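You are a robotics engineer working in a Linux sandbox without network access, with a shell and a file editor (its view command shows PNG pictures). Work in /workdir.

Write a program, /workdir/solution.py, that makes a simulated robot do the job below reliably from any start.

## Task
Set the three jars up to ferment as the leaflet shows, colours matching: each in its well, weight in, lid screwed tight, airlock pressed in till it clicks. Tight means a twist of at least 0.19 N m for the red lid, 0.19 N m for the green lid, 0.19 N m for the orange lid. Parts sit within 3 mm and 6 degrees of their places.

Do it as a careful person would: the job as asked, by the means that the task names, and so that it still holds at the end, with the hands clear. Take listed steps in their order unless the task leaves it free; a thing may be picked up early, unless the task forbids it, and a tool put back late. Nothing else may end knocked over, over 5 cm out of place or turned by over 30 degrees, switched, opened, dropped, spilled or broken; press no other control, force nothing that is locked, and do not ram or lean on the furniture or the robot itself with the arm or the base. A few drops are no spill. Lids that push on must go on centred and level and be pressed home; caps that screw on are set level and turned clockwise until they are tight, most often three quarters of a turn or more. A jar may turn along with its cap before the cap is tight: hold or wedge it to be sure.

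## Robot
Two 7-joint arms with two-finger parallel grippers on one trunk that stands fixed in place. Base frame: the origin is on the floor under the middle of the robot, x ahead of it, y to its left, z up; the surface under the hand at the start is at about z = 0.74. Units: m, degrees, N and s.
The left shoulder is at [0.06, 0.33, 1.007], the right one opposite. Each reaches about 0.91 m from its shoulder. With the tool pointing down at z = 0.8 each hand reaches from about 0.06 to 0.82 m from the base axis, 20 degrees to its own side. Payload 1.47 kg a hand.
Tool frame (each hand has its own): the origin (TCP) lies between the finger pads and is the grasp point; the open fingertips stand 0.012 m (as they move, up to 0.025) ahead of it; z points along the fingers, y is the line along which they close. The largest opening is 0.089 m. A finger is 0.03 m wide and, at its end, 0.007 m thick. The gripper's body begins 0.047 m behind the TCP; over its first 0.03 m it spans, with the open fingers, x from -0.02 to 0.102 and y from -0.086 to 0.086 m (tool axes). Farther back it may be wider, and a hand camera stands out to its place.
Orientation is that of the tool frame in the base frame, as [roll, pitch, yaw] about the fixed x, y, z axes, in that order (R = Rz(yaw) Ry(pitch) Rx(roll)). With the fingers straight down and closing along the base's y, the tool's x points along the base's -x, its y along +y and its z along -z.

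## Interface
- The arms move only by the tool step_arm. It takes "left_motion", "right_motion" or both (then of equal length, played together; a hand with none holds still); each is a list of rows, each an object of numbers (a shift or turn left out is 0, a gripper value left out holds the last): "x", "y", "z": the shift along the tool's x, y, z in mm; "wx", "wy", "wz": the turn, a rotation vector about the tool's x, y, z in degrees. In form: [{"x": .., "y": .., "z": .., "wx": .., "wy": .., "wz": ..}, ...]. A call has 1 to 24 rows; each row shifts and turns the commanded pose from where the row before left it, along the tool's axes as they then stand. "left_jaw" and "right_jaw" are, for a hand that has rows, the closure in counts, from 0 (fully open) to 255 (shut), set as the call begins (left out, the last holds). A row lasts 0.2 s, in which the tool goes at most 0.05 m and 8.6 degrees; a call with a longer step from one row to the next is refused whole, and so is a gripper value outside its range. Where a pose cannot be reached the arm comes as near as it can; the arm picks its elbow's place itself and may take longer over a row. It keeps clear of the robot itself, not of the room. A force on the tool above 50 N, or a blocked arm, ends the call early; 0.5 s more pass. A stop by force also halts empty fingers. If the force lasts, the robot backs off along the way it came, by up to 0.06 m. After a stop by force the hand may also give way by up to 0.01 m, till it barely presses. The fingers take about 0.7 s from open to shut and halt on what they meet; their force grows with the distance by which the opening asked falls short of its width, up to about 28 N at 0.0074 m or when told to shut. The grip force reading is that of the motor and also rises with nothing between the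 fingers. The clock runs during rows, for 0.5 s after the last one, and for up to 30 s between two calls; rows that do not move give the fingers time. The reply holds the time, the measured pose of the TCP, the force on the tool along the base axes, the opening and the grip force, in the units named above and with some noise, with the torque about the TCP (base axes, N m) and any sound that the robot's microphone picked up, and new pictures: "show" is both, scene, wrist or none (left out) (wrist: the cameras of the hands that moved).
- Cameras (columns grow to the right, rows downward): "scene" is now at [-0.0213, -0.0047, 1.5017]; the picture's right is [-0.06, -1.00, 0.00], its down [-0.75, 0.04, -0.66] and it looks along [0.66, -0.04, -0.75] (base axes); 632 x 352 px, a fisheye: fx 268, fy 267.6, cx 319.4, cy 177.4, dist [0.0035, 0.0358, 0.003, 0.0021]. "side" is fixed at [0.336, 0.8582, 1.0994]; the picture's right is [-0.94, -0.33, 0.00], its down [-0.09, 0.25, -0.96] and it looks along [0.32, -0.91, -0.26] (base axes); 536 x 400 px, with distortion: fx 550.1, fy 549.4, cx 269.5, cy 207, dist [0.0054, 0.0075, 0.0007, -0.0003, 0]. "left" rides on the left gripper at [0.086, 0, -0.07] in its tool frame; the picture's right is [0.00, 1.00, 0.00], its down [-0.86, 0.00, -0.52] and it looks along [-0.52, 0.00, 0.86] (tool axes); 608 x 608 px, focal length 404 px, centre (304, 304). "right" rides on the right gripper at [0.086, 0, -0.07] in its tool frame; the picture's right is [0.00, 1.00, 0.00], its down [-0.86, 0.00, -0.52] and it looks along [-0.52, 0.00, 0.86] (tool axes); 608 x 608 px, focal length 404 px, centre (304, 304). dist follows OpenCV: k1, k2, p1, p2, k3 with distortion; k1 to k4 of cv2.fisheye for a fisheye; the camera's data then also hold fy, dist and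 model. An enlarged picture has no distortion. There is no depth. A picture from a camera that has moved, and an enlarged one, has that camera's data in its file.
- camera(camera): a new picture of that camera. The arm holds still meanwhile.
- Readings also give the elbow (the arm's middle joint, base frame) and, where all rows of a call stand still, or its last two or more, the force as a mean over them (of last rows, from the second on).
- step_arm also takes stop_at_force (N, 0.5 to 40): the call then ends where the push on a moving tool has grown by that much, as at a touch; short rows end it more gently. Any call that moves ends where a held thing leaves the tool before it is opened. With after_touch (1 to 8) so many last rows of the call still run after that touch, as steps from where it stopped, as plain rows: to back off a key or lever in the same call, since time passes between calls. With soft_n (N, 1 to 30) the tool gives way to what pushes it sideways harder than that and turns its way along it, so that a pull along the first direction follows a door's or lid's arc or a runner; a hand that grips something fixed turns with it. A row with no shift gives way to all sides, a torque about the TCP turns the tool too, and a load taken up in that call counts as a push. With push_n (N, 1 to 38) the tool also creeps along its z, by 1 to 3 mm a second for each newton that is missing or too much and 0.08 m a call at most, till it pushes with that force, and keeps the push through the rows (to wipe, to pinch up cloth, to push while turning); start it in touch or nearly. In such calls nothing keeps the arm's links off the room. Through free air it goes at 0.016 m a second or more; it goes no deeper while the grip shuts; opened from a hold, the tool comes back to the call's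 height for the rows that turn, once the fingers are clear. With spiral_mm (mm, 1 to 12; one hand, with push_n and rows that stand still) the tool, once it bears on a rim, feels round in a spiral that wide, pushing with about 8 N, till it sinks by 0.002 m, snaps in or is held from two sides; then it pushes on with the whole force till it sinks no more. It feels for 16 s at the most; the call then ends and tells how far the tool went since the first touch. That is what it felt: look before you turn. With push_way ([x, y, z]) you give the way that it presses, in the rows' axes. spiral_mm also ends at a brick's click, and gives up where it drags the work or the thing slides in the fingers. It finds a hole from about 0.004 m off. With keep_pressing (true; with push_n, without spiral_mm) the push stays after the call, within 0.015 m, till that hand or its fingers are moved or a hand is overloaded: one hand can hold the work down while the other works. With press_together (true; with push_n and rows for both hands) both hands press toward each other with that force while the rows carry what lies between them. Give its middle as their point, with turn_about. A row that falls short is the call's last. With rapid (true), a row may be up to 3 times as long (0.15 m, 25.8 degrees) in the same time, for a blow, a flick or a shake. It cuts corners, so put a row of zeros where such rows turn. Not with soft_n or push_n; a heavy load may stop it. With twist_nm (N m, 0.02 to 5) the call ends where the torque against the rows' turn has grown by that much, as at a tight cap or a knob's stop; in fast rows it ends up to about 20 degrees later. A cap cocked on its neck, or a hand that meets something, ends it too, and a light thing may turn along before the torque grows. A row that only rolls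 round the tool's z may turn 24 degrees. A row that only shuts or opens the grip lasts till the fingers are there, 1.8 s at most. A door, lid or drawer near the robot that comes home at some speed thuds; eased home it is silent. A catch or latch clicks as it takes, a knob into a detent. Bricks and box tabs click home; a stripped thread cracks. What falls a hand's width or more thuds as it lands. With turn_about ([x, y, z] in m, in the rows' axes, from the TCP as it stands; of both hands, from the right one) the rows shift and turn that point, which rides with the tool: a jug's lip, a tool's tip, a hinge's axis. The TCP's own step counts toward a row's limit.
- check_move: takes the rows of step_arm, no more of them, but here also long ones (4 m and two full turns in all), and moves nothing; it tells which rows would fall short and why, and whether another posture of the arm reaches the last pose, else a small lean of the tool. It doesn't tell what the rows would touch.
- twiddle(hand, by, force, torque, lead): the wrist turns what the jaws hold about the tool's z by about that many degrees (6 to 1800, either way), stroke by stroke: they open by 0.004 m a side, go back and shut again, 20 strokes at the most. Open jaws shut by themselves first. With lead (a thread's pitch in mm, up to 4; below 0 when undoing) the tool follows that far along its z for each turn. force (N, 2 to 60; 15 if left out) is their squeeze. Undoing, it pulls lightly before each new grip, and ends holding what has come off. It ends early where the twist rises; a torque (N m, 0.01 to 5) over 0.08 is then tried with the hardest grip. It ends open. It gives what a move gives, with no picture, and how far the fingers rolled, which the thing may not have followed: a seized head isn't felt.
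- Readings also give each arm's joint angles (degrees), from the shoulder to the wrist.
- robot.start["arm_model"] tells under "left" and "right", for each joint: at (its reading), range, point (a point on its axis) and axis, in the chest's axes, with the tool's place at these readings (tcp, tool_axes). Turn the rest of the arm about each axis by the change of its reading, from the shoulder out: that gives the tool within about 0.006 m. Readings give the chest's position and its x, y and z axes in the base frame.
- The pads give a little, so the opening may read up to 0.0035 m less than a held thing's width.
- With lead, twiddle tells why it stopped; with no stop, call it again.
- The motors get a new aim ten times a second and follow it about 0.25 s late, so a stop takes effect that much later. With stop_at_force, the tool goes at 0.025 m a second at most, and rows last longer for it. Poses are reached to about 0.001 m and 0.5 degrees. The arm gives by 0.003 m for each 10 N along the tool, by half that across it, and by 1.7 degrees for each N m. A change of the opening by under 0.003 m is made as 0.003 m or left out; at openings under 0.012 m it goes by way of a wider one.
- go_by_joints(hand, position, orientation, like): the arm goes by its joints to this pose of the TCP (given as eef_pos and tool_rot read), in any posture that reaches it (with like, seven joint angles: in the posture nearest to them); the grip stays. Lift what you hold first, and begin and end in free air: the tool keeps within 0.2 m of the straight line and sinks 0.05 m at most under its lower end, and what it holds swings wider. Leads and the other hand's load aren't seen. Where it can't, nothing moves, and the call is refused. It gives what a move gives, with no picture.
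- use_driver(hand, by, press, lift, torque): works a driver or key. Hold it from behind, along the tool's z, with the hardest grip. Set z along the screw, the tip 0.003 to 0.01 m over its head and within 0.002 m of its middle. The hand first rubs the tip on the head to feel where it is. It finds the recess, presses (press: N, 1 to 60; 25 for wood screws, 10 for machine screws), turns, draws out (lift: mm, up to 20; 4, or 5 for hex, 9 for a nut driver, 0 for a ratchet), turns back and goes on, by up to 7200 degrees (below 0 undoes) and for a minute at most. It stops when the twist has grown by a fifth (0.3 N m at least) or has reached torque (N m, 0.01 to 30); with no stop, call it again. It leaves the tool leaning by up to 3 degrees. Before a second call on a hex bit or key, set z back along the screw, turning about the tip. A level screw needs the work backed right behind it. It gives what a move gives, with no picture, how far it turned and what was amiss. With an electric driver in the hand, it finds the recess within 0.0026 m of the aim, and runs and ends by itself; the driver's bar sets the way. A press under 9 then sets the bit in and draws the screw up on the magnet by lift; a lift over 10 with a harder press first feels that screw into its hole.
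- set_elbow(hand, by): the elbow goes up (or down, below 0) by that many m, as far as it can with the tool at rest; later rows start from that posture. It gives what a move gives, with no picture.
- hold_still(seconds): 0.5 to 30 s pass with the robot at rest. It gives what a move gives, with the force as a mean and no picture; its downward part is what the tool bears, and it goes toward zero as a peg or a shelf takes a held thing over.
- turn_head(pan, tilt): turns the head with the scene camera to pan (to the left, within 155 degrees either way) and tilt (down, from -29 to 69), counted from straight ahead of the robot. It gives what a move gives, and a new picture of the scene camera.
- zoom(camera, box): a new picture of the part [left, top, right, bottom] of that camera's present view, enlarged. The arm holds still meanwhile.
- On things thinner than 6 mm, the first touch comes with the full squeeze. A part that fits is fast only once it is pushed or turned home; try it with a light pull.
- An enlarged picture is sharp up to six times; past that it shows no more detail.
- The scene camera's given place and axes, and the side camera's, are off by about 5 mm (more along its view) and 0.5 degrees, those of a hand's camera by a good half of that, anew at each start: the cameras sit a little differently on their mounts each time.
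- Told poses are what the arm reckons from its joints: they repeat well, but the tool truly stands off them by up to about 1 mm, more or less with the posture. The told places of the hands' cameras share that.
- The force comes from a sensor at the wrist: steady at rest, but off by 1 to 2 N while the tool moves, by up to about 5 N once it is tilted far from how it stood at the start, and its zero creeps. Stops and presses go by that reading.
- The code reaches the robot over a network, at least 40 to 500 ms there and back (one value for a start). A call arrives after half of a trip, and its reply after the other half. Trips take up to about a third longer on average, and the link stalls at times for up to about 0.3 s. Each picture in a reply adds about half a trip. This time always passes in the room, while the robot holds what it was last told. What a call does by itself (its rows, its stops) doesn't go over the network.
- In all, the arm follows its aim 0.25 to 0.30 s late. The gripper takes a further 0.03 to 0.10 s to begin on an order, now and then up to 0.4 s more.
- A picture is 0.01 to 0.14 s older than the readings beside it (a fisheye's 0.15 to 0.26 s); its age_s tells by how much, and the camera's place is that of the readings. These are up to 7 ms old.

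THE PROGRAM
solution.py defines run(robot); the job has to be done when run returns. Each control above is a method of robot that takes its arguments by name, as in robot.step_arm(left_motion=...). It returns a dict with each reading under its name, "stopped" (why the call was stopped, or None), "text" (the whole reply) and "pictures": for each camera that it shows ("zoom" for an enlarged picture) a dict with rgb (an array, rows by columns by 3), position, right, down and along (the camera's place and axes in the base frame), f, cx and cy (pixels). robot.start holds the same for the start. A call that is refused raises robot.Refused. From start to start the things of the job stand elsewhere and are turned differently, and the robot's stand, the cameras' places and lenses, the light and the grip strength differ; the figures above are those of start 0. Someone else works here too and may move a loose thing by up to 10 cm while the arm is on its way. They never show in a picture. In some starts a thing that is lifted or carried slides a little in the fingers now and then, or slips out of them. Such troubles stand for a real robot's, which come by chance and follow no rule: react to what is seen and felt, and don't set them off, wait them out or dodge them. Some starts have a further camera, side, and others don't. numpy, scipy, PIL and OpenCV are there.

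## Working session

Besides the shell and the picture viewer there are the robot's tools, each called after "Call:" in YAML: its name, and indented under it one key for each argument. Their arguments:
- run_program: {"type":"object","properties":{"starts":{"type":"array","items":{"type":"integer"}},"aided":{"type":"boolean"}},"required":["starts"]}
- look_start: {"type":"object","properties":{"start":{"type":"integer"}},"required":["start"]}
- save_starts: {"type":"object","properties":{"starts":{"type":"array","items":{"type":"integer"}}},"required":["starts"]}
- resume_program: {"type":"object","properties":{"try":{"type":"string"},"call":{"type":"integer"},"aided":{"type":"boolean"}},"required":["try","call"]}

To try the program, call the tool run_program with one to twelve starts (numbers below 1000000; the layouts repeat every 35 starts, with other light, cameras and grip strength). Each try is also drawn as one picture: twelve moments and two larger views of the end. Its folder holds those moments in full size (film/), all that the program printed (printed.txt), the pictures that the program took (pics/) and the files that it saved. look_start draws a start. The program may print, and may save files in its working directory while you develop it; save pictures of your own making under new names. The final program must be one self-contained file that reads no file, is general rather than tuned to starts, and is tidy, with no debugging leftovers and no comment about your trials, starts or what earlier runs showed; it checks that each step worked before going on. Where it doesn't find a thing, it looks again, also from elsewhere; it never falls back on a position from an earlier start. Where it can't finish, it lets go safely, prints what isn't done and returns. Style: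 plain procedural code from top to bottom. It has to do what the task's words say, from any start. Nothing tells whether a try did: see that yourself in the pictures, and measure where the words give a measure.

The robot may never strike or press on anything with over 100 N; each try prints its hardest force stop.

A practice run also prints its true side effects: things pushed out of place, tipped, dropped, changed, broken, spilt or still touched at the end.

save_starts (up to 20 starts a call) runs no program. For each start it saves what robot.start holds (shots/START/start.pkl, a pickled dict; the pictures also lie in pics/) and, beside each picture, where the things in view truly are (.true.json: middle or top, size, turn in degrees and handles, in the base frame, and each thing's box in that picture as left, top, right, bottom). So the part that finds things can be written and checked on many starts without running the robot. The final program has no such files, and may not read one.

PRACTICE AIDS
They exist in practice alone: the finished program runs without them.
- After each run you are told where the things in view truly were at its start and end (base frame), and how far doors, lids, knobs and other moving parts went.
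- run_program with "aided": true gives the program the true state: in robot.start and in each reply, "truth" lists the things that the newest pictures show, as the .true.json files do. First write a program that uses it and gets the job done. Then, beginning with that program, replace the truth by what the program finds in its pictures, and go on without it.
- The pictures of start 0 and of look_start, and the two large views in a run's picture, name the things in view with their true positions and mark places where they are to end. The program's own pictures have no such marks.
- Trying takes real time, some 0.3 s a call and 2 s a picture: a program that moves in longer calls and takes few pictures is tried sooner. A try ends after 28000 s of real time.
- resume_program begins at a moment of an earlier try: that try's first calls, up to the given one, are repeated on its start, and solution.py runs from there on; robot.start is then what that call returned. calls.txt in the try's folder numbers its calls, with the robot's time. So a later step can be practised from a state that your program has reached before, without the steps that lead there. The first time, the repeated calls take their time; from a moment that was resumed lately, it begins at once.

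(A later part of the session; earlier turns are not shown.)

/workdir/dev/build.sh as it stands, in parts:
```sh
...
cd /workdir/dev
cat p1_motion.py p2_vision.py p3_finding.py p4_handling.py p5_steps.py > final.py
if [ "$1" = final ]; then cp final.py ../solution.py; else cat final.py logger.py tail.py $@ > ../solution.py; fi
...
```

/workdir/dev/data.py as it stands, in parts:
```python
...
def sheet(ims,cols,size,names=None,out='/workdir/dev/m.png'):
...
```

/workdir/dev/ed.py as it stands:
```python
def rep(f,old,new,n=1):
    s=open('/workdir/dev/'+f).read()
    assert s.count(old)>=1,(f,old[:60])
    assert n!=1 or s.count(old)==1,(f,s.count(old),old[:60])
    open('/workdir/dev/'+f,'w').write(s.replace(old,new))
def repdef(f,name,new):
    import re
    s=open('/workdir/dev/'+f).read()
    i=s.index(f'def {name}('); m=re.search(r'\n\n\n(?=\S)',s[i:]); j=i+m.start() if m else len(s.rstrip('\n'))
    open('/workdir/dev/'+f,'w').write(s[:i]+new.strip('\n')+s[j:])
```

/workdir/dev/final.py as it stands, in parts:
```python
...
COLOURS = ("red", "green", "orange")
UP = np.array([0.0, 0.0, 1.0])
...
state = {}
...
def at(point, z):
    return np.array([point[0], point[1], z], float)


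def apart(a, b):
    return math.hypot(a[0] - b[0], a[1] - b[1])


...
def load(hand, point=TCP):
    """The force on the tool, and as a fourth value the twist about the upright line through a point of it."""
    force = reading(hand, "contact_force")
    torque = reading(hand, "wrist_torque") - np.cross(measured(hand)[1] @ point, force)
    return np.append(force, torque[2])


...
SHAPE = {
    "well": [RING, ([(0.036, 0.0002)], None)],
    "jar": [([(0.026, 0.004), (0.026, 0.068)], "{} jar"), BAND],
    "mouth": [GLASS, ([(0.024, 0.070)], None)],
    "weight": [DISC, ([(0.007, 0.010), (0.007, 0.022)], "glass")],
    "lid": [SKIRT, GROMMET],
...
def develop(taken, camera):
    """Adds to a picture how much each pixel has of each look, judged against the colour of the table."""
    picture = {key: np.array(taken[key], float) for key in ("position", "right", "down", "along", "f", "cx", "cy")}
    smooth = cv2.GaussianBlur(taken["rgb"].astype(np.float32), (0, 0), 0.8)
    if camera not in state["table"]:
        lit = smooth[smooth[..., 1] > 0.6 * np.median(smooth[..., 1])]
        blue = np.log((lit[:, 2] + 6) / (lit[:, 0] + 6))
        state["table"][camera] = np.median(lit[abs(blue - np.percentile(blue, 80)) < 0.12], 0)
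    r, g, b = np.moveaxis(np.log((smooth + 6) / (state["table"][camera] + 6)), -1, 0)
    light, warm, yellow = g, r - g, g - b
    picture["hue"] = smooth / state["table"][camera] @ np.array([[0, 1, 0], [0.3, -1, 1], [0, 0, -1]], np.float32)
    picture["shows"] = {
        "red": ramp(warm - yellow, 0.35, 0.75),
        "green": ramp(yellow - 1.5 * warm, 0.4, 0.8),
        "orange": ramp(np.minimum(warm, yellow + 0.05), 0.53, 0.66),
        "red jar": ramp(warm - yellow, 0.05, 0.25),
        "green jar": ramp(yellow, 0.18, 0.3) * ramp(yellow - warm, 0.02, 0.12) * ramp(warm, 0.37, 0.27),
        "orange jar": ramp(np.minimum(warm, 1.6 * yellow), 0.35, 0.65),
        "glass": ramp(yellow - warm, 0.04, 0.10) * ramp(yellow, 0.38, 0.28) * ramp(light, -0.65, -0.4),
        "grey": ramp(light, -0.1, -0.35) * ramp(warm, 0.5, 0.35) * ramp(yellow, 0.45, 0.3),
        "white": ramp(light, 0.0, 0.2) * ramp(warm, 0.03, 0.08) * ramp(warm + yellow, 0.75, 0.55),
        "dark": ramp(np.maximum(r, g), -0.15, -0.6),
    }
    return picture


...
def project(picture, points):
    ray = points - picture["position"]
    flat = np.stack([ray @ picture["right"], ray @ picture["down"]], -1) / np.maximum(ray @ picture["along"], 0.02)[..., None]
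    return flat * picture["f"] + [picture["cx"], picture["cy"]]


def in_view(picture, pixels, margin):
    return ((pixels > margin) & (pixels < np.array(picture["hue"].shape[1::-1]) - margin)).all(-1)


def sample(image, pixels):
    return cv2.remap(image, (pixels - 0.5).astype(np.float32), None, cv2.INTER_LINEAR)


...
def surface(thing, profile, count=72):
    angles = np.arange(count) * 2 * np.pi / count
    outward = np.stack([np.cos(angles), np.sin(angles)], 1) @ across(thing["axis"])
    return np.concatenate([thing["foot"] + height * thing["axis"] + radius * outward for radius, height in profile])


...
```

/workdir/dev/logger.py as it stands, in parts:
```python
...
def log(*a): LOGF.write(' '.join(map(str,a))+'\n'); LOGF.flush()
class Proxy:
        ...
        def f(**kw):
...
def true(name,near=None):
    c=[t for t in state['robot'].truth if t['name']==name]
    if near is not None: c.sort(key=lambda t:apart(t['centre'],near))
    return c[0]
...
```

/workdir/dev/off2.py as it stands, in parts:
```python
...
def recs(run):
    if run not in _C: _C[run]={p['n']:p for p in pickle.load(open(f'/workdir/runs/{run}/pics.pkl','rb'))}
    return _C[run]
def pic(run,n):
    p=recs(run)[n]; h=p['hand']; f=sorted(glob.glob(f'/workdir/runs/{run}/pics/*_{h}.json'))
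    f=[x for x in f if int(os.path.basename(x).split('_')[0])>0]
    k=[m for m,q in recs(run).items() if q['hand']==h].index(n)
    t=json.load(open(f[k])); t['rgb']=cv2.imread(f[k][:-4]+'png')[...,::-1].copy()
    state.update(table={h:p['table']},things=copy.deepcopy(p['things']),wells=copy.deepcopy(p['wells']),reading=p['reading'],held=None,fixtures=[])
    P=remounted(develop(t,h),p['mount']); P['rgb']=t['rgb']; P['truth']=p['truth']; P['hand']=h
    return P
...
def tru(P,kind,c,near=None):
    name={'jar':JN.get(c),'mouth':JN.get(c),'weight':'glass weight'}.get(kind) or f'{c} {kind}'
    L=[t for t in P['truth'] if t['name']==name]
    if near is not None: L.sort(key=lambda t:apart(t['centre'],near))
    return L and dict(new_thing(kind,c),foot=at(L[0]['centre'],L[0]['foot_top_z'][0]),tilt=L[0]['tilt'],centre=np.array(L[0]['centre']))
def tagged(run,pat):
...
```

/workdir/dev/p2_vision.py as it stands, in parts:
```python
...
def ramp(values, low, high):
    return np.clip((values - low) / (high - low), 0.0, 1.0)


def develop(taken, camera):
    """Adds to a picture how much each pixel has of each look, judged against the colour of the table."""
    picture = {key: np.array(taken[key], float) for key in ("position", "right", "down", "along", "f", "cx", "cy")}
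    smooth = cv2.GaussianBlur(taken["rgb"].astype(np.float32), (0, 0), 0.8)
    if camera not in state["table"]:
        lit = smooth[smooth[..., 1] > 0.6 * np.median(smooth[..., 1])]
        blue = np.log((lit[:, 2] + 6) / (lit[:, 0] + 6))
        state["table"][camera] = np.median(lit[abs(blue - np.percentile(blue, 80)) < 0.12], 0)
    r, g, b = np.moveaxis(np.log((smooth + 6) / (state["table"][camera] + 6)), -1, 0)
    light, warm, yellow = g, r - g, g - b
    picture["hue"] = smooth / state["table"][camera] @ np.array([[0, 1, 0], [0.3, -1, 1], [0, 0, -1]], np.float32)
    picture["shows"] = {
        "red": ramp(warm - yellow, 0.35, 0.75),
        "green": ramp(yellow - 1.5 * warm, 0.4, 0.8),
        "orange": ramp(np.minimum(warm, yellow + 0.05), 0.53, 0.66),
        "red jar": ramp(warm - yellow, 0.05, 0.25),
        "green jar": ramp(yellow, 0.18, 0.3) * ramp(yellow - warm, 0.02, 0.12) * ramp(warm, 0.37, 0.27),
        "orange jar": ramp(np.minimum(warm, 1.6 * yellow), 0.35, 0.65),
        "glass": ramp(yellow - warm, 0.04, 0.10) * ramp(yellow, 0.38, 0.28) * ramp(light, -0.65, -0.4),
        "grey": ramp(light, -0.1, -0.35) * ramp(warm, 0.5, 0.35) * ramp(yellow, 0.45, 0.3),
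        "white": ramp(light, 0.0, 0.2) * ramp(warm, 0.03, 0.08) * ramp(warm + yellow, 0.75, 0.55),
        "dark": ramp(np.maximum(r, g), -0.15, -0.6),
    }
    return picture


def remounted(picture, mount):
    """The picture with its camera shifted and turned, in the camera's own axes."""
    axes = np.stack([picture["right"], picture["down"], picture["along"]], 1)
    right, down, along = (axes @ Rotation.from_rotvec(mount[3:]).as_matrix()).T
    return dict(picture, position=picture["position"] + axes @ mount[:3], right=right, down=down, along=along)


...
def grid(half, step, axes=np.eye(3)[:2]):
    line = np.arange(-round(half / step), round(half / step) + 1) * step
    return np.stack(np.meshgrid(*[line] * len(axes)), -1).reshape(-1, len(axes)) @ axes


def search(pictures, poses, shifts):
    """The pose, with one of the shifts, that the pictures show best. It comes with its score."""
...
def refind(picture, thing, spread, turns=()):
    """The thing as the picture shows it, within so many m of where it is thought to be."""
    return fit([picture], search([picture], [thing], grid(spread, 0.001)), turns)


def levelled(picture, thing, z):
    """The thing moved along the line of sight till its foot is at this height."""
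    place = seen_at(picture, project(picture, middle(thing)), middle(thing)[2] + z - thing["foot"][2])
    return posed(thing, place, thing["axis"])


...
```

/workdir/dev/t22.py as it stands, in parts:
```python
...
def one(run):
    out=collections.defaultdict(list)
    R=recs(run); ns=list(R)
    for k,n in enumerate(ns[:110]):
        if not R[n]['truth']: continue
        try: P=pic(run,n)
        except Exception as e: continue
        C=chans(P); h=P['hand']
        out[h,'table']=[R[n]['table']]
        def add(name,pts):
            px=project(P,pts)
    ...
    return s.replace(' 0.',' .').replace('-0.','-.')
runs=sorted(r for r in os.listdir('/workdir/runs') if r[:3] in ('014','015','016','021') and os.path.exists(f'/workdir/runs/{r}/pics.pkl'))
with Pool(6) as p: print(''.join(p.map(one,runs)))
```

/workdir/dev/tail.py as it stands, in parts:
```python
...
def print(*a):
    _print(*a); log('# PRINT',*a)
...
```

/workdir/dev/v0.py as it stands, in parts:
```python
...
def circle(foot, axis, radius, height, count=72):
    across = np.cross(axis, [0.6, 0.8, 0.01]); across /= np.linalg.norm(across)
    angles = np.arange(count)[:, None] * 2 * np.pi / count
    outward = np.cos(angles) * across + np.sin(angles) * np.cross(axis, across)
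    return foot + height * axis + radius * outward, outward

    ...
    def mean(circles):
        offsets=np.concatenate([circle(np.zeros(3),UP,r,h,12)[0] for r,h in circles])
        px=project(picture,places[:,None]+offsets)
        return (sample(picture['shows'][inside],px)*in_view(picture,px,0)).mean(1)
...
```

```bash
cd /workdir/dev; sed -i "s/R=recs(run); ns=list(R)/R=recs(run); ns=list(R)\n    if len(ns)<12: return ''/; s/('014','015','016','021')/('013','014','015','021')/; s/Pool(6)/Pool(2)/" t22.py; python3 t22.py; ls ../shots | tr '\n' ' '
```

```text
014_2  l tab [105 129 150] | wood -.07 .52 .59 min .52 .58 | ring .01 .71 .91 min .70 .84 
014_2  r tab [120 144 159] | wood -.16 .51 .58 min .51 .58 | ring -.07 .68 .83 min .68 .82 | lid -.03 .66 .79 min .65 .76 | lidup -.17 .69 .83 min .69 .83 | cap -.07 .66 .72 min .65 .70 
015_0  l tab [101 133 167] | wood -.16 .52 .57 min .51 .53 | ring -.03 .69 .80 min .69 .80 | lid .17 .67 .79 min .67 .79 
015_0  r tab [ 98 110 126] | wood -.08 .51 .57 min .49 .53 | ring -.03 .69 .83 min .67 .77 
015_10 l tab [109 131 150] | wood -.10 .52 .58 min .51 .58 | ring -.04 .70 .85 min .70 .85 | lid .06 .65 .74 min .65 .74 
015_10 r tab [123 138 150] | wood -.08 .50 .59 min .50 .59 | ring .01 .66 .85 min .65 .82 | lid -.02 .66 .85 min .65 .79 | lidup .01 .67 .86 min .59 .82 | cap .08 .61 .88 min .60 .74 
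015_16 l tab [103 126 144] | wood -.17 .52 .58 min .52 .57 | ring -.10 .71 .88 min .71 .88 
015_16 r tab [102 117 129] | wood -.02 .52 .59 min .51 .59 | ring .05 .69 .85 min .68 .84 | lid .10 .68 .84 min .66 .76 | lidup .09 .68 .91 min .68 .88 | cap .04 .69 .93 min .66 .81 
015_17 l tab [103 124 136] | wood -.03 .52 .59 min .51 .57 | ring -.01 .71 .91 min .70 .83 | lid .10 .65 .76 min .65 .76 | cap .06 .69 .89 min .69 .88 
015_17 r tab [102 130 150] | wood -.23 .51 .58 min .50 .57 | ring -.07 .68 .79 min .68 .78 | lid -.02 .67 .89 min .66 .83 | lidup -.10 .67 .80 min .67 .79 | cap -.06 .66 .75 min .63 .70 
015_5  l tab [ 85 102 124] | wood -.12 .52 .57 min .51 .54 | ring -.04 .72 .89 min .71 .81 | lid -.08 .71 .80 min .71 .80 
015_5  r tab [ 86 103 124] | wood -.07 .53 .59 min .52 .59 | ring -.01 .72 .87 min .71 .81 | lid .05 .71 .80 min .68 .70 
015_9  l tab [107 122 139] | wood -.16 .51 .55 min .50 .54 | ring -.15 .68 .77 min .68 .77 
015_9  r tab [126 131 141] | wood -.28 .49 .56 min .49 .56 | ring -.19 .68 .82 min .67 .77 | lid -.09 .65 .73 min .65 .73 | lidup -.12 .66 .77 min .64 .74 | cap -.14 .65 .73 min .62 .62 
021_36 l tab [ 86 101 112] | wood -.10 .53 .57 min .52 .56 | ring .03 .72 .92 min .71 .86 | lid .14 .68 .79 min .68 .79 
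021_36 r tab [ 89 100 109] | wood .03 .51 .57 min .51 .57 | ring .07 .70 .86 min .70 .86 | lid .15 .69 .87 min .69 .87 | lidup .07 .70 .91 min .69 .89 | cap .15 .70 .92 min .67 .82 
021_38 l tab [116 136 150] | wood -.09 .51 .58 min .51 .57 | ring .01 .70 .94 min .69 .87 | lid .09 .65 .78 min .65 .78 | cap .07 .69 1.04 min .69 1.04 
021_38 r tab [123 141 157] | wood -.05 .51 .59 min .50 .59 | ring -.00 .67 .86 min .67 .84 | lid .10 .61 .84 min .61 .84 | lidup -.05 .66 .88 min .64 .87 | cap .07 .64 .84 min .61 .77 
021_39 l tab [112 138 153] | wood -.01 .50 .56 min .49 .56 | ring .05 .66 .84 min .66 .84 | lid .22 .57 .65 min .57 .65 
021_39 r tab [138 154 166] | wood -.09 .47 .57 min .47 .57 | ring -.02 .61 .80 min .51 .78 | lid -.01 .58 .76 min .49 .69 | lidup -.02 .61 .82 min .55 .80 | cap .04 .55 .78 min .52 .69 
021_41 l tab [ 92 110 125] | wood .02 .52 .58 min .51 .57 | ring .06 .71 .94 min .70 .87 
021_41 r tab [100 124 142] | wood -.12 .51 .59 min .51 .58 | ring -.01 .70 .87 min .70 .85 | lid .14 .69 .87 min .69 .87 | lidup .02 .70 .94 min .70 .92 | cap .11 .66 .80 min .65 .76 
021_42 l tab [106 123 140] | wood -.10 .52 .59 min .51 .57 | ring -.03 .71 .94 min .70 .88 | lid .07 .67 .81 min .67 .81 
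021_42 r tab [128 153 173] | wood -.17 .51 .58 min .51 .58 | ring -.01 .66 .86 min .62 .84 | lid -.09 .68 .86 min .68 .86 | lidup -.12 .69 .89 min .55 .87 | cap -.07 .67 .84 min .59 .82 
021_43 l tab [ 99 122 140] | wood -.19 .51 .54 min .50 .50 | ring -.00 .70 .85 min .69 .74 | lid .06 .65 .67 min .64 .66 
021_43 r tab [104 123 141] | wood -.13 .52 .57 min .51 .56 | ring -.04 .68 .74 min .68 .73 | lid .07 .67 .77 min .66 .77 
021_46 l tab [ 98 117 130] | wood -.07 .51 .58 min .51 .56 | ring .04 .70 .93 min .69 .83 | lid .31 .61 .74 min .61 .74 
021_46 r tab [118 134 142] | wood -.29 .51 .59 min .51 .59 | ring -.14 .67 .83 min .66 .76 | lid .05 .66 .77 min .66 .77 | lidup -.11 .66 .80 min .66 .79 | cap -.09 .67 .81 min .64 .73 
021_47 l tab [ 91 112 130] | wood -.08 .53 .58 min .52 .57 | ring .04 .72 .94 min .72 .86 | lid .23 .68 .78 min .68 .78 
021_47 r tab [116 141 162] | wood -.18 .52 .59 min .51 .59 | ring -.07 .64 .77 min .57 .63 

0 1 10 11 12 13 14 15 16 17 18 19 2 3 4 5 6 7 8 9 
```

Call:
save_starts:
  starts: [70,71,72,73,74,75,76,77,78,79,80,81,82,83,84,85,86,87,88,89]

```text
shots/70: start.pkl, pics/000_scene.true.json, pics/000_right.true.json, pics/000_left.true.json, pics/000_side.true.json
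shots/71: start.pkl, pics/000_scene.true.json, pics/000_right.true.json, pics/000_left.true.json, pics/000_side.true.json
shots/72: start.pkl, pics/000_scene.true.json, pics/000_right.true.json, pics/000_left.true.json, pics/000_side.true.json
shots/73: start.pkl, pics/000_scene.true.json, pics/000_right.true.json, pics/000_left.true.json, pics/000_side.true.json
shots/74: start.pkl, pics/000_scene.true.json, pics/000_right.true.json, pics/000_left.true.json, pics/000_side.true.json
shots/75: start.pkl, pics/000_scene.true.json, pics/000_right.true.json, pics/000_left.true.json, pics/000_side.true.json
shots/76: start.pkl, pics/000_scene.true.json, pics/000_right.true.json, pics/000_left.true.json, pics/000_side.true.json
shots/77: start.pkl, pics/000_scene.true.json, pics/000_right.true.json, pics/000_left.true.json, pics/000_side.true.json
shots/78: start.pkl, pics/000_scene.true.json, pics/000_right.true.json, pics/000_left.true.json, pics/000_side.true.json
shots/79: start.pkl, pics/000_scene.true.json, pics/000_right.true.json, pics/000_left.true.json, pics/000_side.true.json
shots/80: start.pkl, pics/000_scene.true.json, pics/000_right.true.json, pics/000_left.true.json, pics/000_side.true.json
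shots/81: start.pkl, pics/000_scene.true.json, pics/000_right.true.json, pics/000_left.true.json, pics/000_side.true.json
shots/82: start.pkl, pics/000_scene.true.json, pics/000_right.true.json, pics/000_left.true.json, pics/000_side.true.json
shots/83: start.pkl, pics/000_scene.true.json, pics/000_right.true.json, pics/000_left.true.json, pics/000_side.true.json
shots/84: start.pkl, pics/000_scene.true.json, pics/000_right.true.json, pics/000_left.true.json, pics/000_side.true.json
shots/85: start.pkl, pics/000_scene.true.json, pics/000_right.true.json, pics/000_left.true.json, pics/000_side.true.json
shots/86: start.pkl, pics/000_scene.true.json, pics/000_right.true.json, pics/000_left.true.json, pics/000_side.true.json
shots/87: start.pkl, pics/000_scene.true.json, pics/000_right.true.json, pics/000_left.true.json, pics/000_side.true.json
shots/88: start.pkl, pics/000_scene.true.json, pics/000_right.true.json, pics/000_left.true.json, pics/000_side.true.json
shots/89: start.pkl, pics/000_scene.true.json, pics/000_right.true.json, pics/000_left.true.json, pics/000_side.true.json
```

Call:
save_starts:
  starts: [105,106,107,108,109,110,111,112,113,114,115,116,117,118,119,120,121,122,123,124]

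```text
shots/105: start.pkl, pics/000_scene.true.json, pics/000_right.true.json, pics/000_left.true.json, pics/000_side.true.json
shots/106: start.pkl, pics/000_scene.true.json, pics/000_right.true.json, pics/000_left.true.json, pics/000_side.true.json
shots/107: start.pkl, pics/000_scene.true.json, pics/000_right.true.json, pics/000_left.true.json, pics/000_side.true.json
shots/108: start.pkl, pics/000_scene.true.json, pics/000_right.true.json, pics/000_left.true.json, pics/000_side.true.json
shots/109: start.pkl, pics/000_scene.true.json, pics/000_right.true.json, pics/000_left.true.json, pics/000_side.true.json
shots/110: start.pkl, pics/000_scene.true.json, pics/000_right.true.json, pics/000_left.true.json, pics/000_side.true.json
shots/111: start.pkl, pics/000_scene.true.json, pics/000_right.true.json, pics/000_left.true.json, pics/000_side.true.json
shots/112: start.pkl, pics/000_scene.true.json, pics/000_right.true.json, pics/000_left.true.json, pics/000_side.true.json
shots/113: start.pkl, pics/000_scene.true.json, pics/000_right.true.json, pics/000_left.true.json, pics/000_side.true.json
shots/114: start.pkl, pics/000_scene.true.json, pics/000_right.true.json, pics/000_left.true.json, pics/000_side.true.json
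shots/115: start.pkl, pics/000_scene.true.json, pics/000_right.true.json, pics/000_left.true.json, pics/000_side.true.json
shots/116: start.pkl, pics/000_scene.true.json, pics/000_right.true.json, pics/000_left.true.json, pics/000_side.true.json
shots/117: start.pkl, pics/000_scene.true.json, pics/000_right.true.json, pics/000_left.true.json, pics/000_side.true.json
shots/118: start.pkl, pics/000_scene.true.json, pics/000_right.true.json, pics/000_left.true.json, pics/000_side.true.json
shots/119: start.pkl, pics/000_scene.true.json, pics/000_right.true.json, pics/000_left.true.json, pics/000_side.true.json
shots/120: start.pkl, pics/000_scene.true.json, pics/000_right.true.json, pics/000_left.true.json, pics/000_side.true.json
shots/121: start.pkl, pics/000_scene.true.json, pics/000_right.true.json, pics/000_left.true.json, pics/000_side.true.json
shots/122: start.pkl, pics/000_scene.true.json, pics/000_right.true.json, pics/000_left.true.json, pics/000_side.true.json
shots/123: start.pkl, pics/000_scene.true.json, pics/000_right.true.json, pics/000_left.true.json, pics/000_side.true.json
shots/124: start.pkl, pics/000_scene.true.json, pics/000_right.true.json, pics/000_left.true.json, pics/000_side.true.json
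```

```bash
cd /workdir/dev; cat > t23.py <<'E'
from off2 import *
def shot(s,cam):
    t=json.load(open(f'/workdir/shots/{s}/pics/000_{cam}.json')); t['rgb']=cv2.imread(f'/workdir/shots/{s}/pics/000_{cam}.png')[...,::-1].copy()
    state['table']={}
    P=develop(t,cam); P['rgb']=t['rgb']; P['hand']=cam
    P['truth']=json.load(open(f'/workdir/shots/{s}/pics/000_{cam}.true.json'))
    return P
SH=sorted(int(s) for s in os.listdir('/workdir/shots'))
if __name__=='__main__':
    rows=[]
    for s in SH:
        for cam in ('left','right'):
            P=shot(s,cam); rows.append((s,cam,*state['table'][cam],(P['rgb'][...,0]>=250).mean()))
    rows.sort(key=lambda r:r[2])
    for r in rows[:5]+rows[-8:]: print(r[0],r[1],np.round(r[2:],3))
    sheet([shot(r[0],r[1])['rgb'] for r in rows[:3]+rows[-6:]],3,420,[f'{r[0]} {r[1]}' for r in rows[:3]+rows[-6:]])
    print(P['truth'][:1] if isinstance(P['truth'],list) else list(P['truth']))
E
python3 t23.py
```

```text
5 left [ 70.705  87.344 107.612   0.   ]
3 right [ 74.213  88.821 102.738   0.   ]
8 left [ 74.715  93.177 108.145   0.   ]
3 left [ 78.27   95.573 110.45    0.   ]
123 left [ 78.622  98.097 116.463   0.   ]
77 right [132.582 153.553 176.695   0.06 ]
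84 right [133.207 149.968 165.662   0.006]
105 right [133.903 161.273 179.739   0.006]
75 right [134.377 151.511 160.793   0.007]
75 left [136.177 158.889 173.319   0.004]
112 right [137.154 157.403 171.153   0.006]
89 left [145.183 162.446 179.979   0.02 ]
12 left [146.214 172.109 198.643   0.001]
['time_s', 'things']
```

View /workdir/dev/m.png

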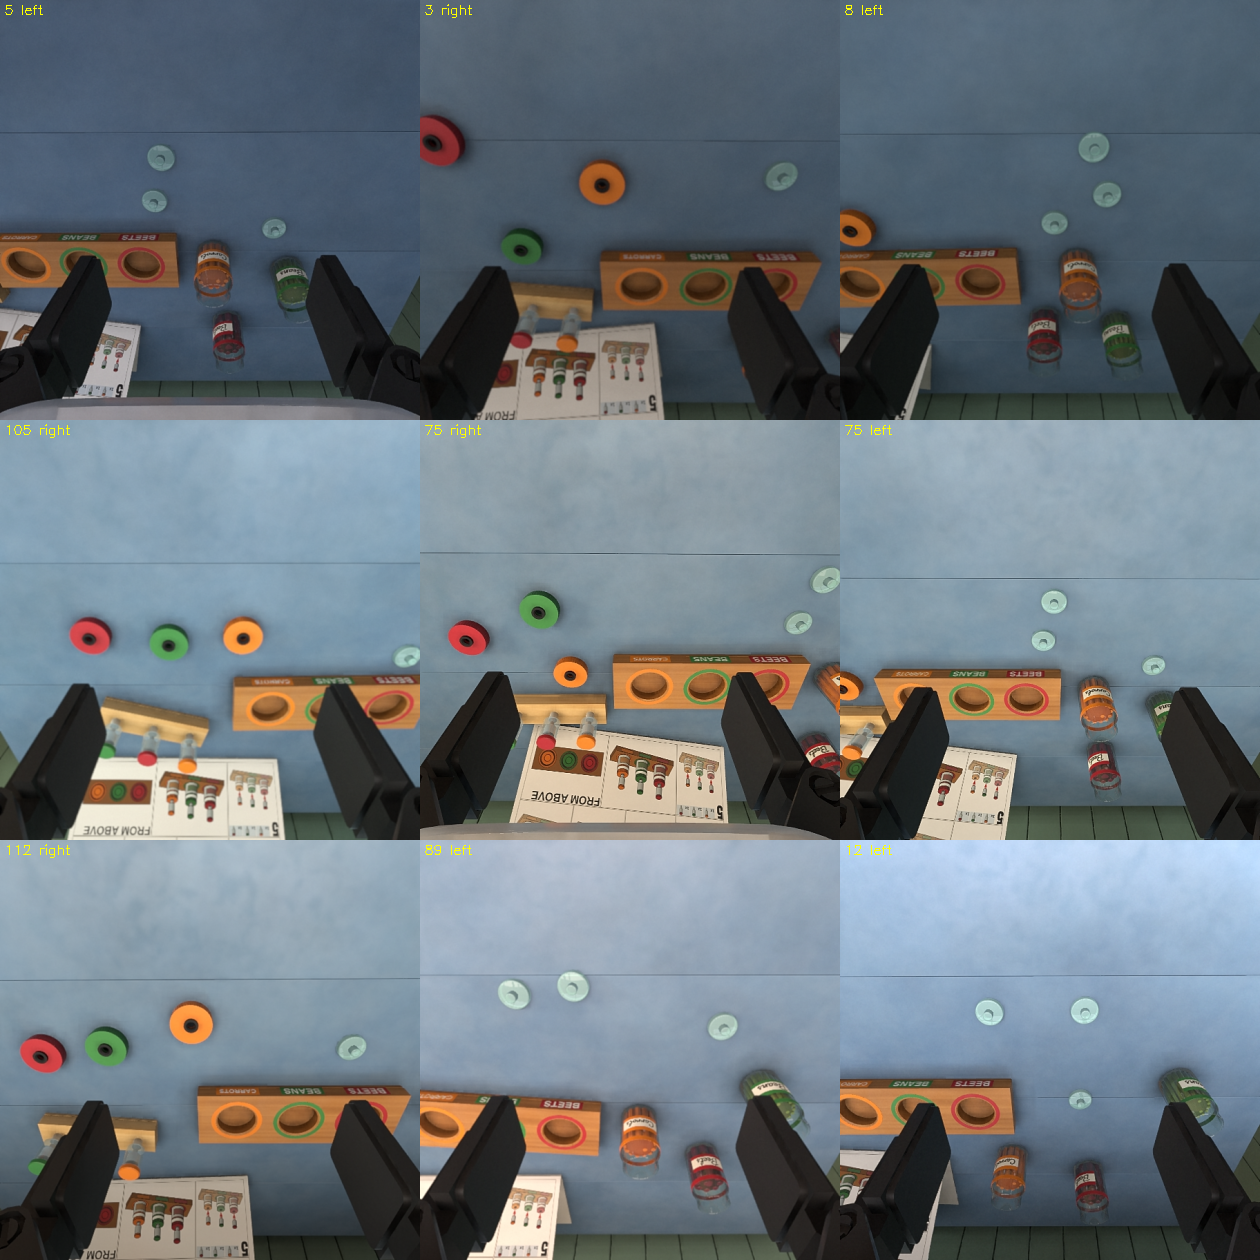

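```bash
cd /workdir/dev; cat > t24.py <<'E'
from t23 import *
import matplotlib
E
python3 t24.py 2>&1 | tail -1; cat > t24.py <<'E'
from t23 import *
def ringpts(c,r): a=np.arange(24)*np.pi/12; return c+r*np.stack([np.cos(a),np.sin(a),0*a],1)
rows=[]
for s in SH:
    P=shot(s,'right'); P['truth']=P['truth']['things']
    t=tru(P,'lid','orange')
    if not t: continue
    px=project(P,ringpts(t['foot']+0.016*UP,0.02))
    if not in_view(P,px,10).all() or px[:,1].max()>380: continue
    v=np.median(sample(P['rgb'].astype(np.float32),px[None])[0],0); r,g,b=np.log((v+6)/(state['table']['right']+6))
    rows.append((s,*v,r-g,g-b,g))
rows.sort(key=lambda r:r[1]+r[2]/100)
for r in rows[::3]+rows[-9:]: print(r[0],np.round(r[1:4]).astype(int),np.round(r[4:],2))
for n in (405,514):
    P=pic('021_start39',n); t=tru(P,'lid','orange'); px=project(P,ringpts(t['foot']+0.016*UP,0.022)); print(np.percentile(sample(P['rgb'].astype(np.float32),px[None])[0],[10,50,90],axis=0))
E
python3 t24.py
```

```text
ModuleNotFoundError: No module named 'matplotlib'
3 [166  89  35] [0.75 0.98 0.01]
14 [189 107  44] [ 0.74  0.99 -0.  ]
122 [199 107  42] [0.72 0.94 0.  ]
114 [203 119  45] [0.74 1.06 0.05]
109 [215 115  43] [ 0.74  1.05 -0.01]
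106 [218 131  51] [0.73 1.03 0.02]
1 [222 123  47] [ 0.72  0.98 -0.02]
117 [224 131  52] [0.73 1.04 0.  ]
2 [225 133  54] [0.7  0.95 0.07]
115 [226 123  42] [ 0.74  1.09 -0.01]
111 [228 136  57] [0.68 0.95 0.1 ]
124 [230 127  50] [ 0.72  0.95 -0.09]
86 [234 131  43] [ 0.71  1.08 -0.04]
85 [236 127  49] [0.72 0.98 0.03]
83 [241 133  48] [0.71 1.02 0.02]
89 [251 140  50] [ 0.71  1.04 -0.03]
77 [254 162  65] [0.58 0.99 0.05]
112 [255 153  66] [ 0.63  0.87 -0.03]
9 [250 132  51] [ 0.68  0.96 -0.01]
89 [251 140  50] [ 0.71  1.04 -0.03]
13 [253 143  56] [ 0.69  0.95 -0.04]
119 [253 153  60] [ 0.67  0.97 -0.01]
77 [254 162  65] [0.58 0.99 0.05]
107 [254 146  53] [0.7  1.05 0.02]
84 [255 147  52] [ 0.65  1.07 -0.02]
112 [255 153  66] [ 0.63  0.87 -0.03]
105 [255 160  66] [ 0.63  0.94 -0.01]
[[254.0391 153.7906  61.5857]
 [254.5371 155.6719  70.4043]
 [255.     157.      77.9664]]
[[254.5125 152.748   63.9434]
 [254.9336 156.5312  72.5   ]
 [255.     158.364   77.3448]]
```

```bash
cd /workdir/dev; cat > t25.py <<'E'
from off2 import *
from multiprocessing import Pool
def chans(P):
    smooth = cv2.GaussianBlur(P["rgb"].astype(np.float32), (0, 0), 0.8)
    r, g, b = np.moveaxis(np.log((smooth + 6) / (state["table"][P['hand']] + 6)), -1, 0)
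    return np.stack([g,r-g,g-b],-1)
def one(run):
    out=collections.defaultdict(list)
    R=recs(run); ns=list(R)
    if len(ns)<12: return out
    for k,n in enumerate(ns[8:32]):
        if not R[n]['truth']: continue
        P=pic(run,n); C=chans(P)
        for c in COLOURS:
            t=tru(P,'jar',c)
            if not t or t['tilt']>2 or abs(t['foot'][2]-0.74)>0.002: continue
            px=project(P,surface(t,SHAPE['jar'][0][0]))
            if not in_view(P,px,5).all() or px[:,1].max()>400: continue
            m=np.zeros((608,608),np.uint8); cv2.fillConvexPoly(m,cv2.convexHull(px.astype(np.int32)),1)
            v=C[m>0]; out[c].append(v[np.random.choice(len(v),400)])
    return out
runs=sorted(r for r in os.listdir('/workdir/runs') if r[:3] in ('013','014','015','021') and os.path.exists(f'/workdir/runs/{r}/pics.pkl'))
with Pool(2) as p: O=p.map(one,runs)
ims=[]
for c in COLOURS:
    v=np.concatenate([x for o in O for x in o[c]]); print(c,len(v)//400)
    H=np.histogram2d(v[:,2],v[:,1],bins=80,range=[[-0.4,1.2],[-0.4,1.2]])[0][::-1]
    im=cv2.resize((np.log1p(H)/np.log1p(H.max())*255).astype(np.uint8),(480,480),interpolation=cv2.INTER_NEAREST); im=cv2.applyColorMap(im,cv2.COLORMAP_VIRIDIS)[...,::-1].copy()
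    for g in range(0,480,60): cv2.line(im,(g,0),(g,480),(255,255,255) if g==120 else (110,110,110),1); cv2.line(im,(0,g),(480,g),(255,255,255) if g==360 else (110,110,110),1)
    cv2.circle(im,(int((0.52+.4)*300),int((1.2-.58)*300)),5,(255,0,0),1)
    ims.append(im)
sheet(ims,3,480,COLOURS)
E
python3 t25.py
```

```text
red 36
green 30
orange 22
```

View /workdir/dev/m.png

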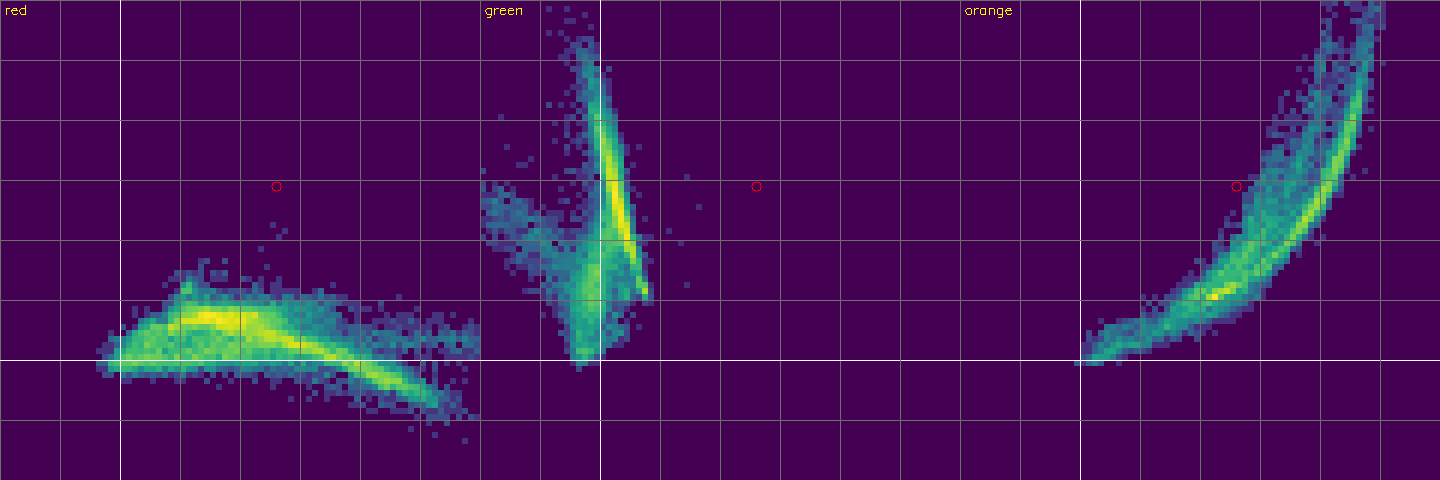

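```bash
cd /workdir/dev; cp p2_vision.py old_p2.py; python3 - <<'E'
from ed import *
rep('p2_vision.py','''    light, warm, yellow = g, r - g, g - b
''','''    light, yellow = g, g - b
    # Where the red channel is overexposed it is taken to be as strong as the rest of the hue suggests.
    warm = np.maximum(r - g, 0.85 * yellow * ramp(smooth[..., 0], 245, 252))
''')
rep('p2_vision.py','''        "red jar": ramp(warm - yellow, 0.05, 0.25),''','''        "red jar": ramp(warm - yellow, 0.03, 0.18) * ramp(yellow - 0.15 * warm, 0.19, 0.12),''')
rep('p2_vision.py','''ramp(np.minimum(warm, 1.6 * yellow), 0.35, 0.65),''','''ramp(warm - 0.5 * yellow, 0.16, 0.3) * ramp(yellow - 0.15 * warm, 0.09, 0.16),''')
E
cat > t26.py <<'E'
from off2 import *
from multiprocessing import Pool
new=develop
src=open('old_p2.py').read(); i=src.index('def develop'); j=src.index('def remounted'); exec(src[i:j].replace('def develop','def old'))
def one(run):
    out=collections.defaultdict(list)
    R=recs(run); ns=list(R)
    if len(ns)<12: return out
    for k,n in enumerate(ns[8:32]):
        if not R[n]['truth']: continue
        P0=pic(run,n); h=P0['hand']; tab=state['table'][h]
        for c in COLOURS:
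            t=tru(P0,'jar',c)
            if not t or t['tilt']>2 or abs(t['foot'][2]-0.74)>0.002: continue
            px=project(P0,surface(t,SHAPE['jar'][0][0]))
            if not in_view(P0,px,25).all() or px[:,1].max()>430: continue
            for gain in (1,1.35):
              for name,dev in (('old',old),('new',new)):
                state['table'][h]=tab*gain
                P=dev(dict(P0,rgb=np.clip(P0['rgb']*float(gain),0,255)),h)
                p=refind(P,t,0.006); e=apart(levelled(P,p,0.74)['foot'],t['foot'])*1000
                out[c,gain,name].append([p['score'],p['support'],e]+[search([P],[dict(t,colour=o)],grid(0.01,0.002))['score'] for o in COLOURS if o!=c])
    return out
runs=sorted(r for r in os.listdir('/workdir/runs') if r[:3] in ('013','014','015','021') and os.path.exists(f'/workdir/runs/{r}/pics.pkl'))
with Pool(2) as p: O=p.map(one,runs)
for key in sorted({k for o in O for k in o}):
    v=np.array([x for o in O for x in o.get(key,[])]); f=lambda a,q:np.round(np.percentile(a,q),2)
    print(key,len(v),'score',f(v[:,0],[0,10,50]),'sup',f(v[:,1],[0,10,50]),'err',f(v[:,2],[50,100]),'cross max',np.round(v[:,3:].max(0),2))
E
python3 t26.py
```

```text
('green', 1, 'new') 33 score [0.44 0.65 0.73] sup [0.38 0.45 0.52] err [1.06 1.86] cross max [0.01 0.  ]
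('green', 1, 'old') 33 score [0.44 0.65 0.73] sup [0.38 0.45 0.52] err [1.06 1.86] cross max [0. 0.]
('green', 1.35, 'new') 33 score [0.46 0.66 0.74] sup [0.38 0.46 0.53] err [1.06 1.86] cross max [0.01 0.  ]
('green', 1.35, 'old') 33 score [0.46 0.66 0.74] sup [0.38 0.46 0.53] err [1.06 1.86] cross max [0. 0.]
('orange', 1, 'new') 29 score [0.65 0.67 0.78] sup [0.46 0.49 0.61] err [1.13 2.22] cross max [0.26 0.01]
('orange', 1, 'old') 29 score [0.19 0.23 0.66] sup [0.39 0.41 0.52] err [1.14 2.3 ] cross max [0.7  0.01]
('orange', 1.35, 'new') 29 score [0.66 0.68 0.78] sup [0.46 0.49 0.6 ] err [1.13 2.22] cross max [0.24 0.01]
('orange', 1.35, 'old') 29 score [0.2  0.24 0.67] sup [0.39 0.4  0.52] err [1.14 2.29] cross max [0.7  0.01]
('red', 1, 'new') 31 score [0.61 0.68 0.74] sup [0.52 0.56 0.68] err [0.83 1.83] cross max [0.   0.05]
('red', 1, 'old') 31 score [0.54 0.6  0.7 ] sup [0.53 0.62 0.68] err [0.84 1.81] cross max [0.   0.01]
('red', 1.35, 'new') 31 score [0.62 0.68 0.75] sup [0.52 0.54 0.67] err [0.83 1.84] cross max [0.   0.06]
('red', 1.35, 'old') 31 score [0.55 0.61 0.7 ] sup [0.52 0.62 0.68] err [0.84 1.82] cross max [0.   0.01]
```

```bash
cd /workdir/dev; cat > t27.py <<'E'
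from off2 import *
def chans(P):
    smooth = cv2.GaussianBlur(P["rgb"].astype(np.float32), (0, 0), 0.8)
    r, g, b = np.moveaxis(np.log((smooth + 6) / (state["table"][P['hand']] + 6)), -1, 0)
    return np.stack([g,r-g,g-b],-1)
runs=sorted(r for r in os.listdir('/workdir/runs') if r[:3] in ('013','014','015','021') and os.path.exists(f'/workdir/runs/{r}/pics.pkl'))
L=[];W=[]
for run in runs:
    R=recs(run); ns=list(R)
    if len(ns)<12: continue
    for k,n in enumerate(ns[8:32]):
        if not R[n]['truth']: continue
        P=pic(run,n); t=tru(P,'jar','green'); C=chans(P)
        for w in P['truth']:
            if w['name']=='glass weight' and w['tilt']==0 and abs(w['foot_top_z'][0]-.74)<.002:
                px=project(P,surface(dict(foot=at(w['centre'],0.75),axis=UP),[(0.014,0)]))
                if in_view(P,px,10).all() and px[:,1].max()<370: W.append(np.median(sample(C,px[None])[0],0))
        if not t or t['tilt']>2 or abs(t['foot'][2]-0.74)>0.002: continue
        px=project(P,surface(t,SHAPE['jar'][0][0]))
        if not in_view(P,px,25).all() or px[:,1].max()>430: continue
        c=project(P,t['foot']+0.07*UP).astype(int)
        L.append((refind(P,t,0.006)['score'],run,n,C[c[1],c[0]]))
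L.sort(key=lambda r:r[0]); ims=[]
for l in L[:4]: print(l); P=pic(*l[1:3]); ims+=[P['rgb']]
for l in L[:4]: P=pic(*l[1:3]); ims+=[np.repeat((P['shows']['green jar']*255).astype(np.uint8)[...,None],3,2)]
sheet(ims,4,330); print(np.percentile(W,[5,25,50,75,95],axis=0))
E
python3 t27.py
```

```text
(0.44221895933151245, '015_start9', 62, array([-0.0729,  0.1473,  0.2299], dtype=float32))
(0.4447818994522095, '015_start9', 64, array([-0.0644,  0.1387,  0.2344], dtype=float32))
(0.6357858180999756, '021_start36', 27, array([-0.3542,  0.0542,  0.4143], dtype=float32))
(0.6503922939300537, '015_start9', 67, array([-0.9488, -0.0082,  0.9762], dtype=float32))
[[ 0.1595 -0.0509  0.1438]
 [ 0.2374 -0.034   0.1499]
 [ 0.2816 -0.0081  0.1547]
 [ 0.3237  0.0284  0.1593]
 [ 0.3823  0.0422  0.1676]]
```

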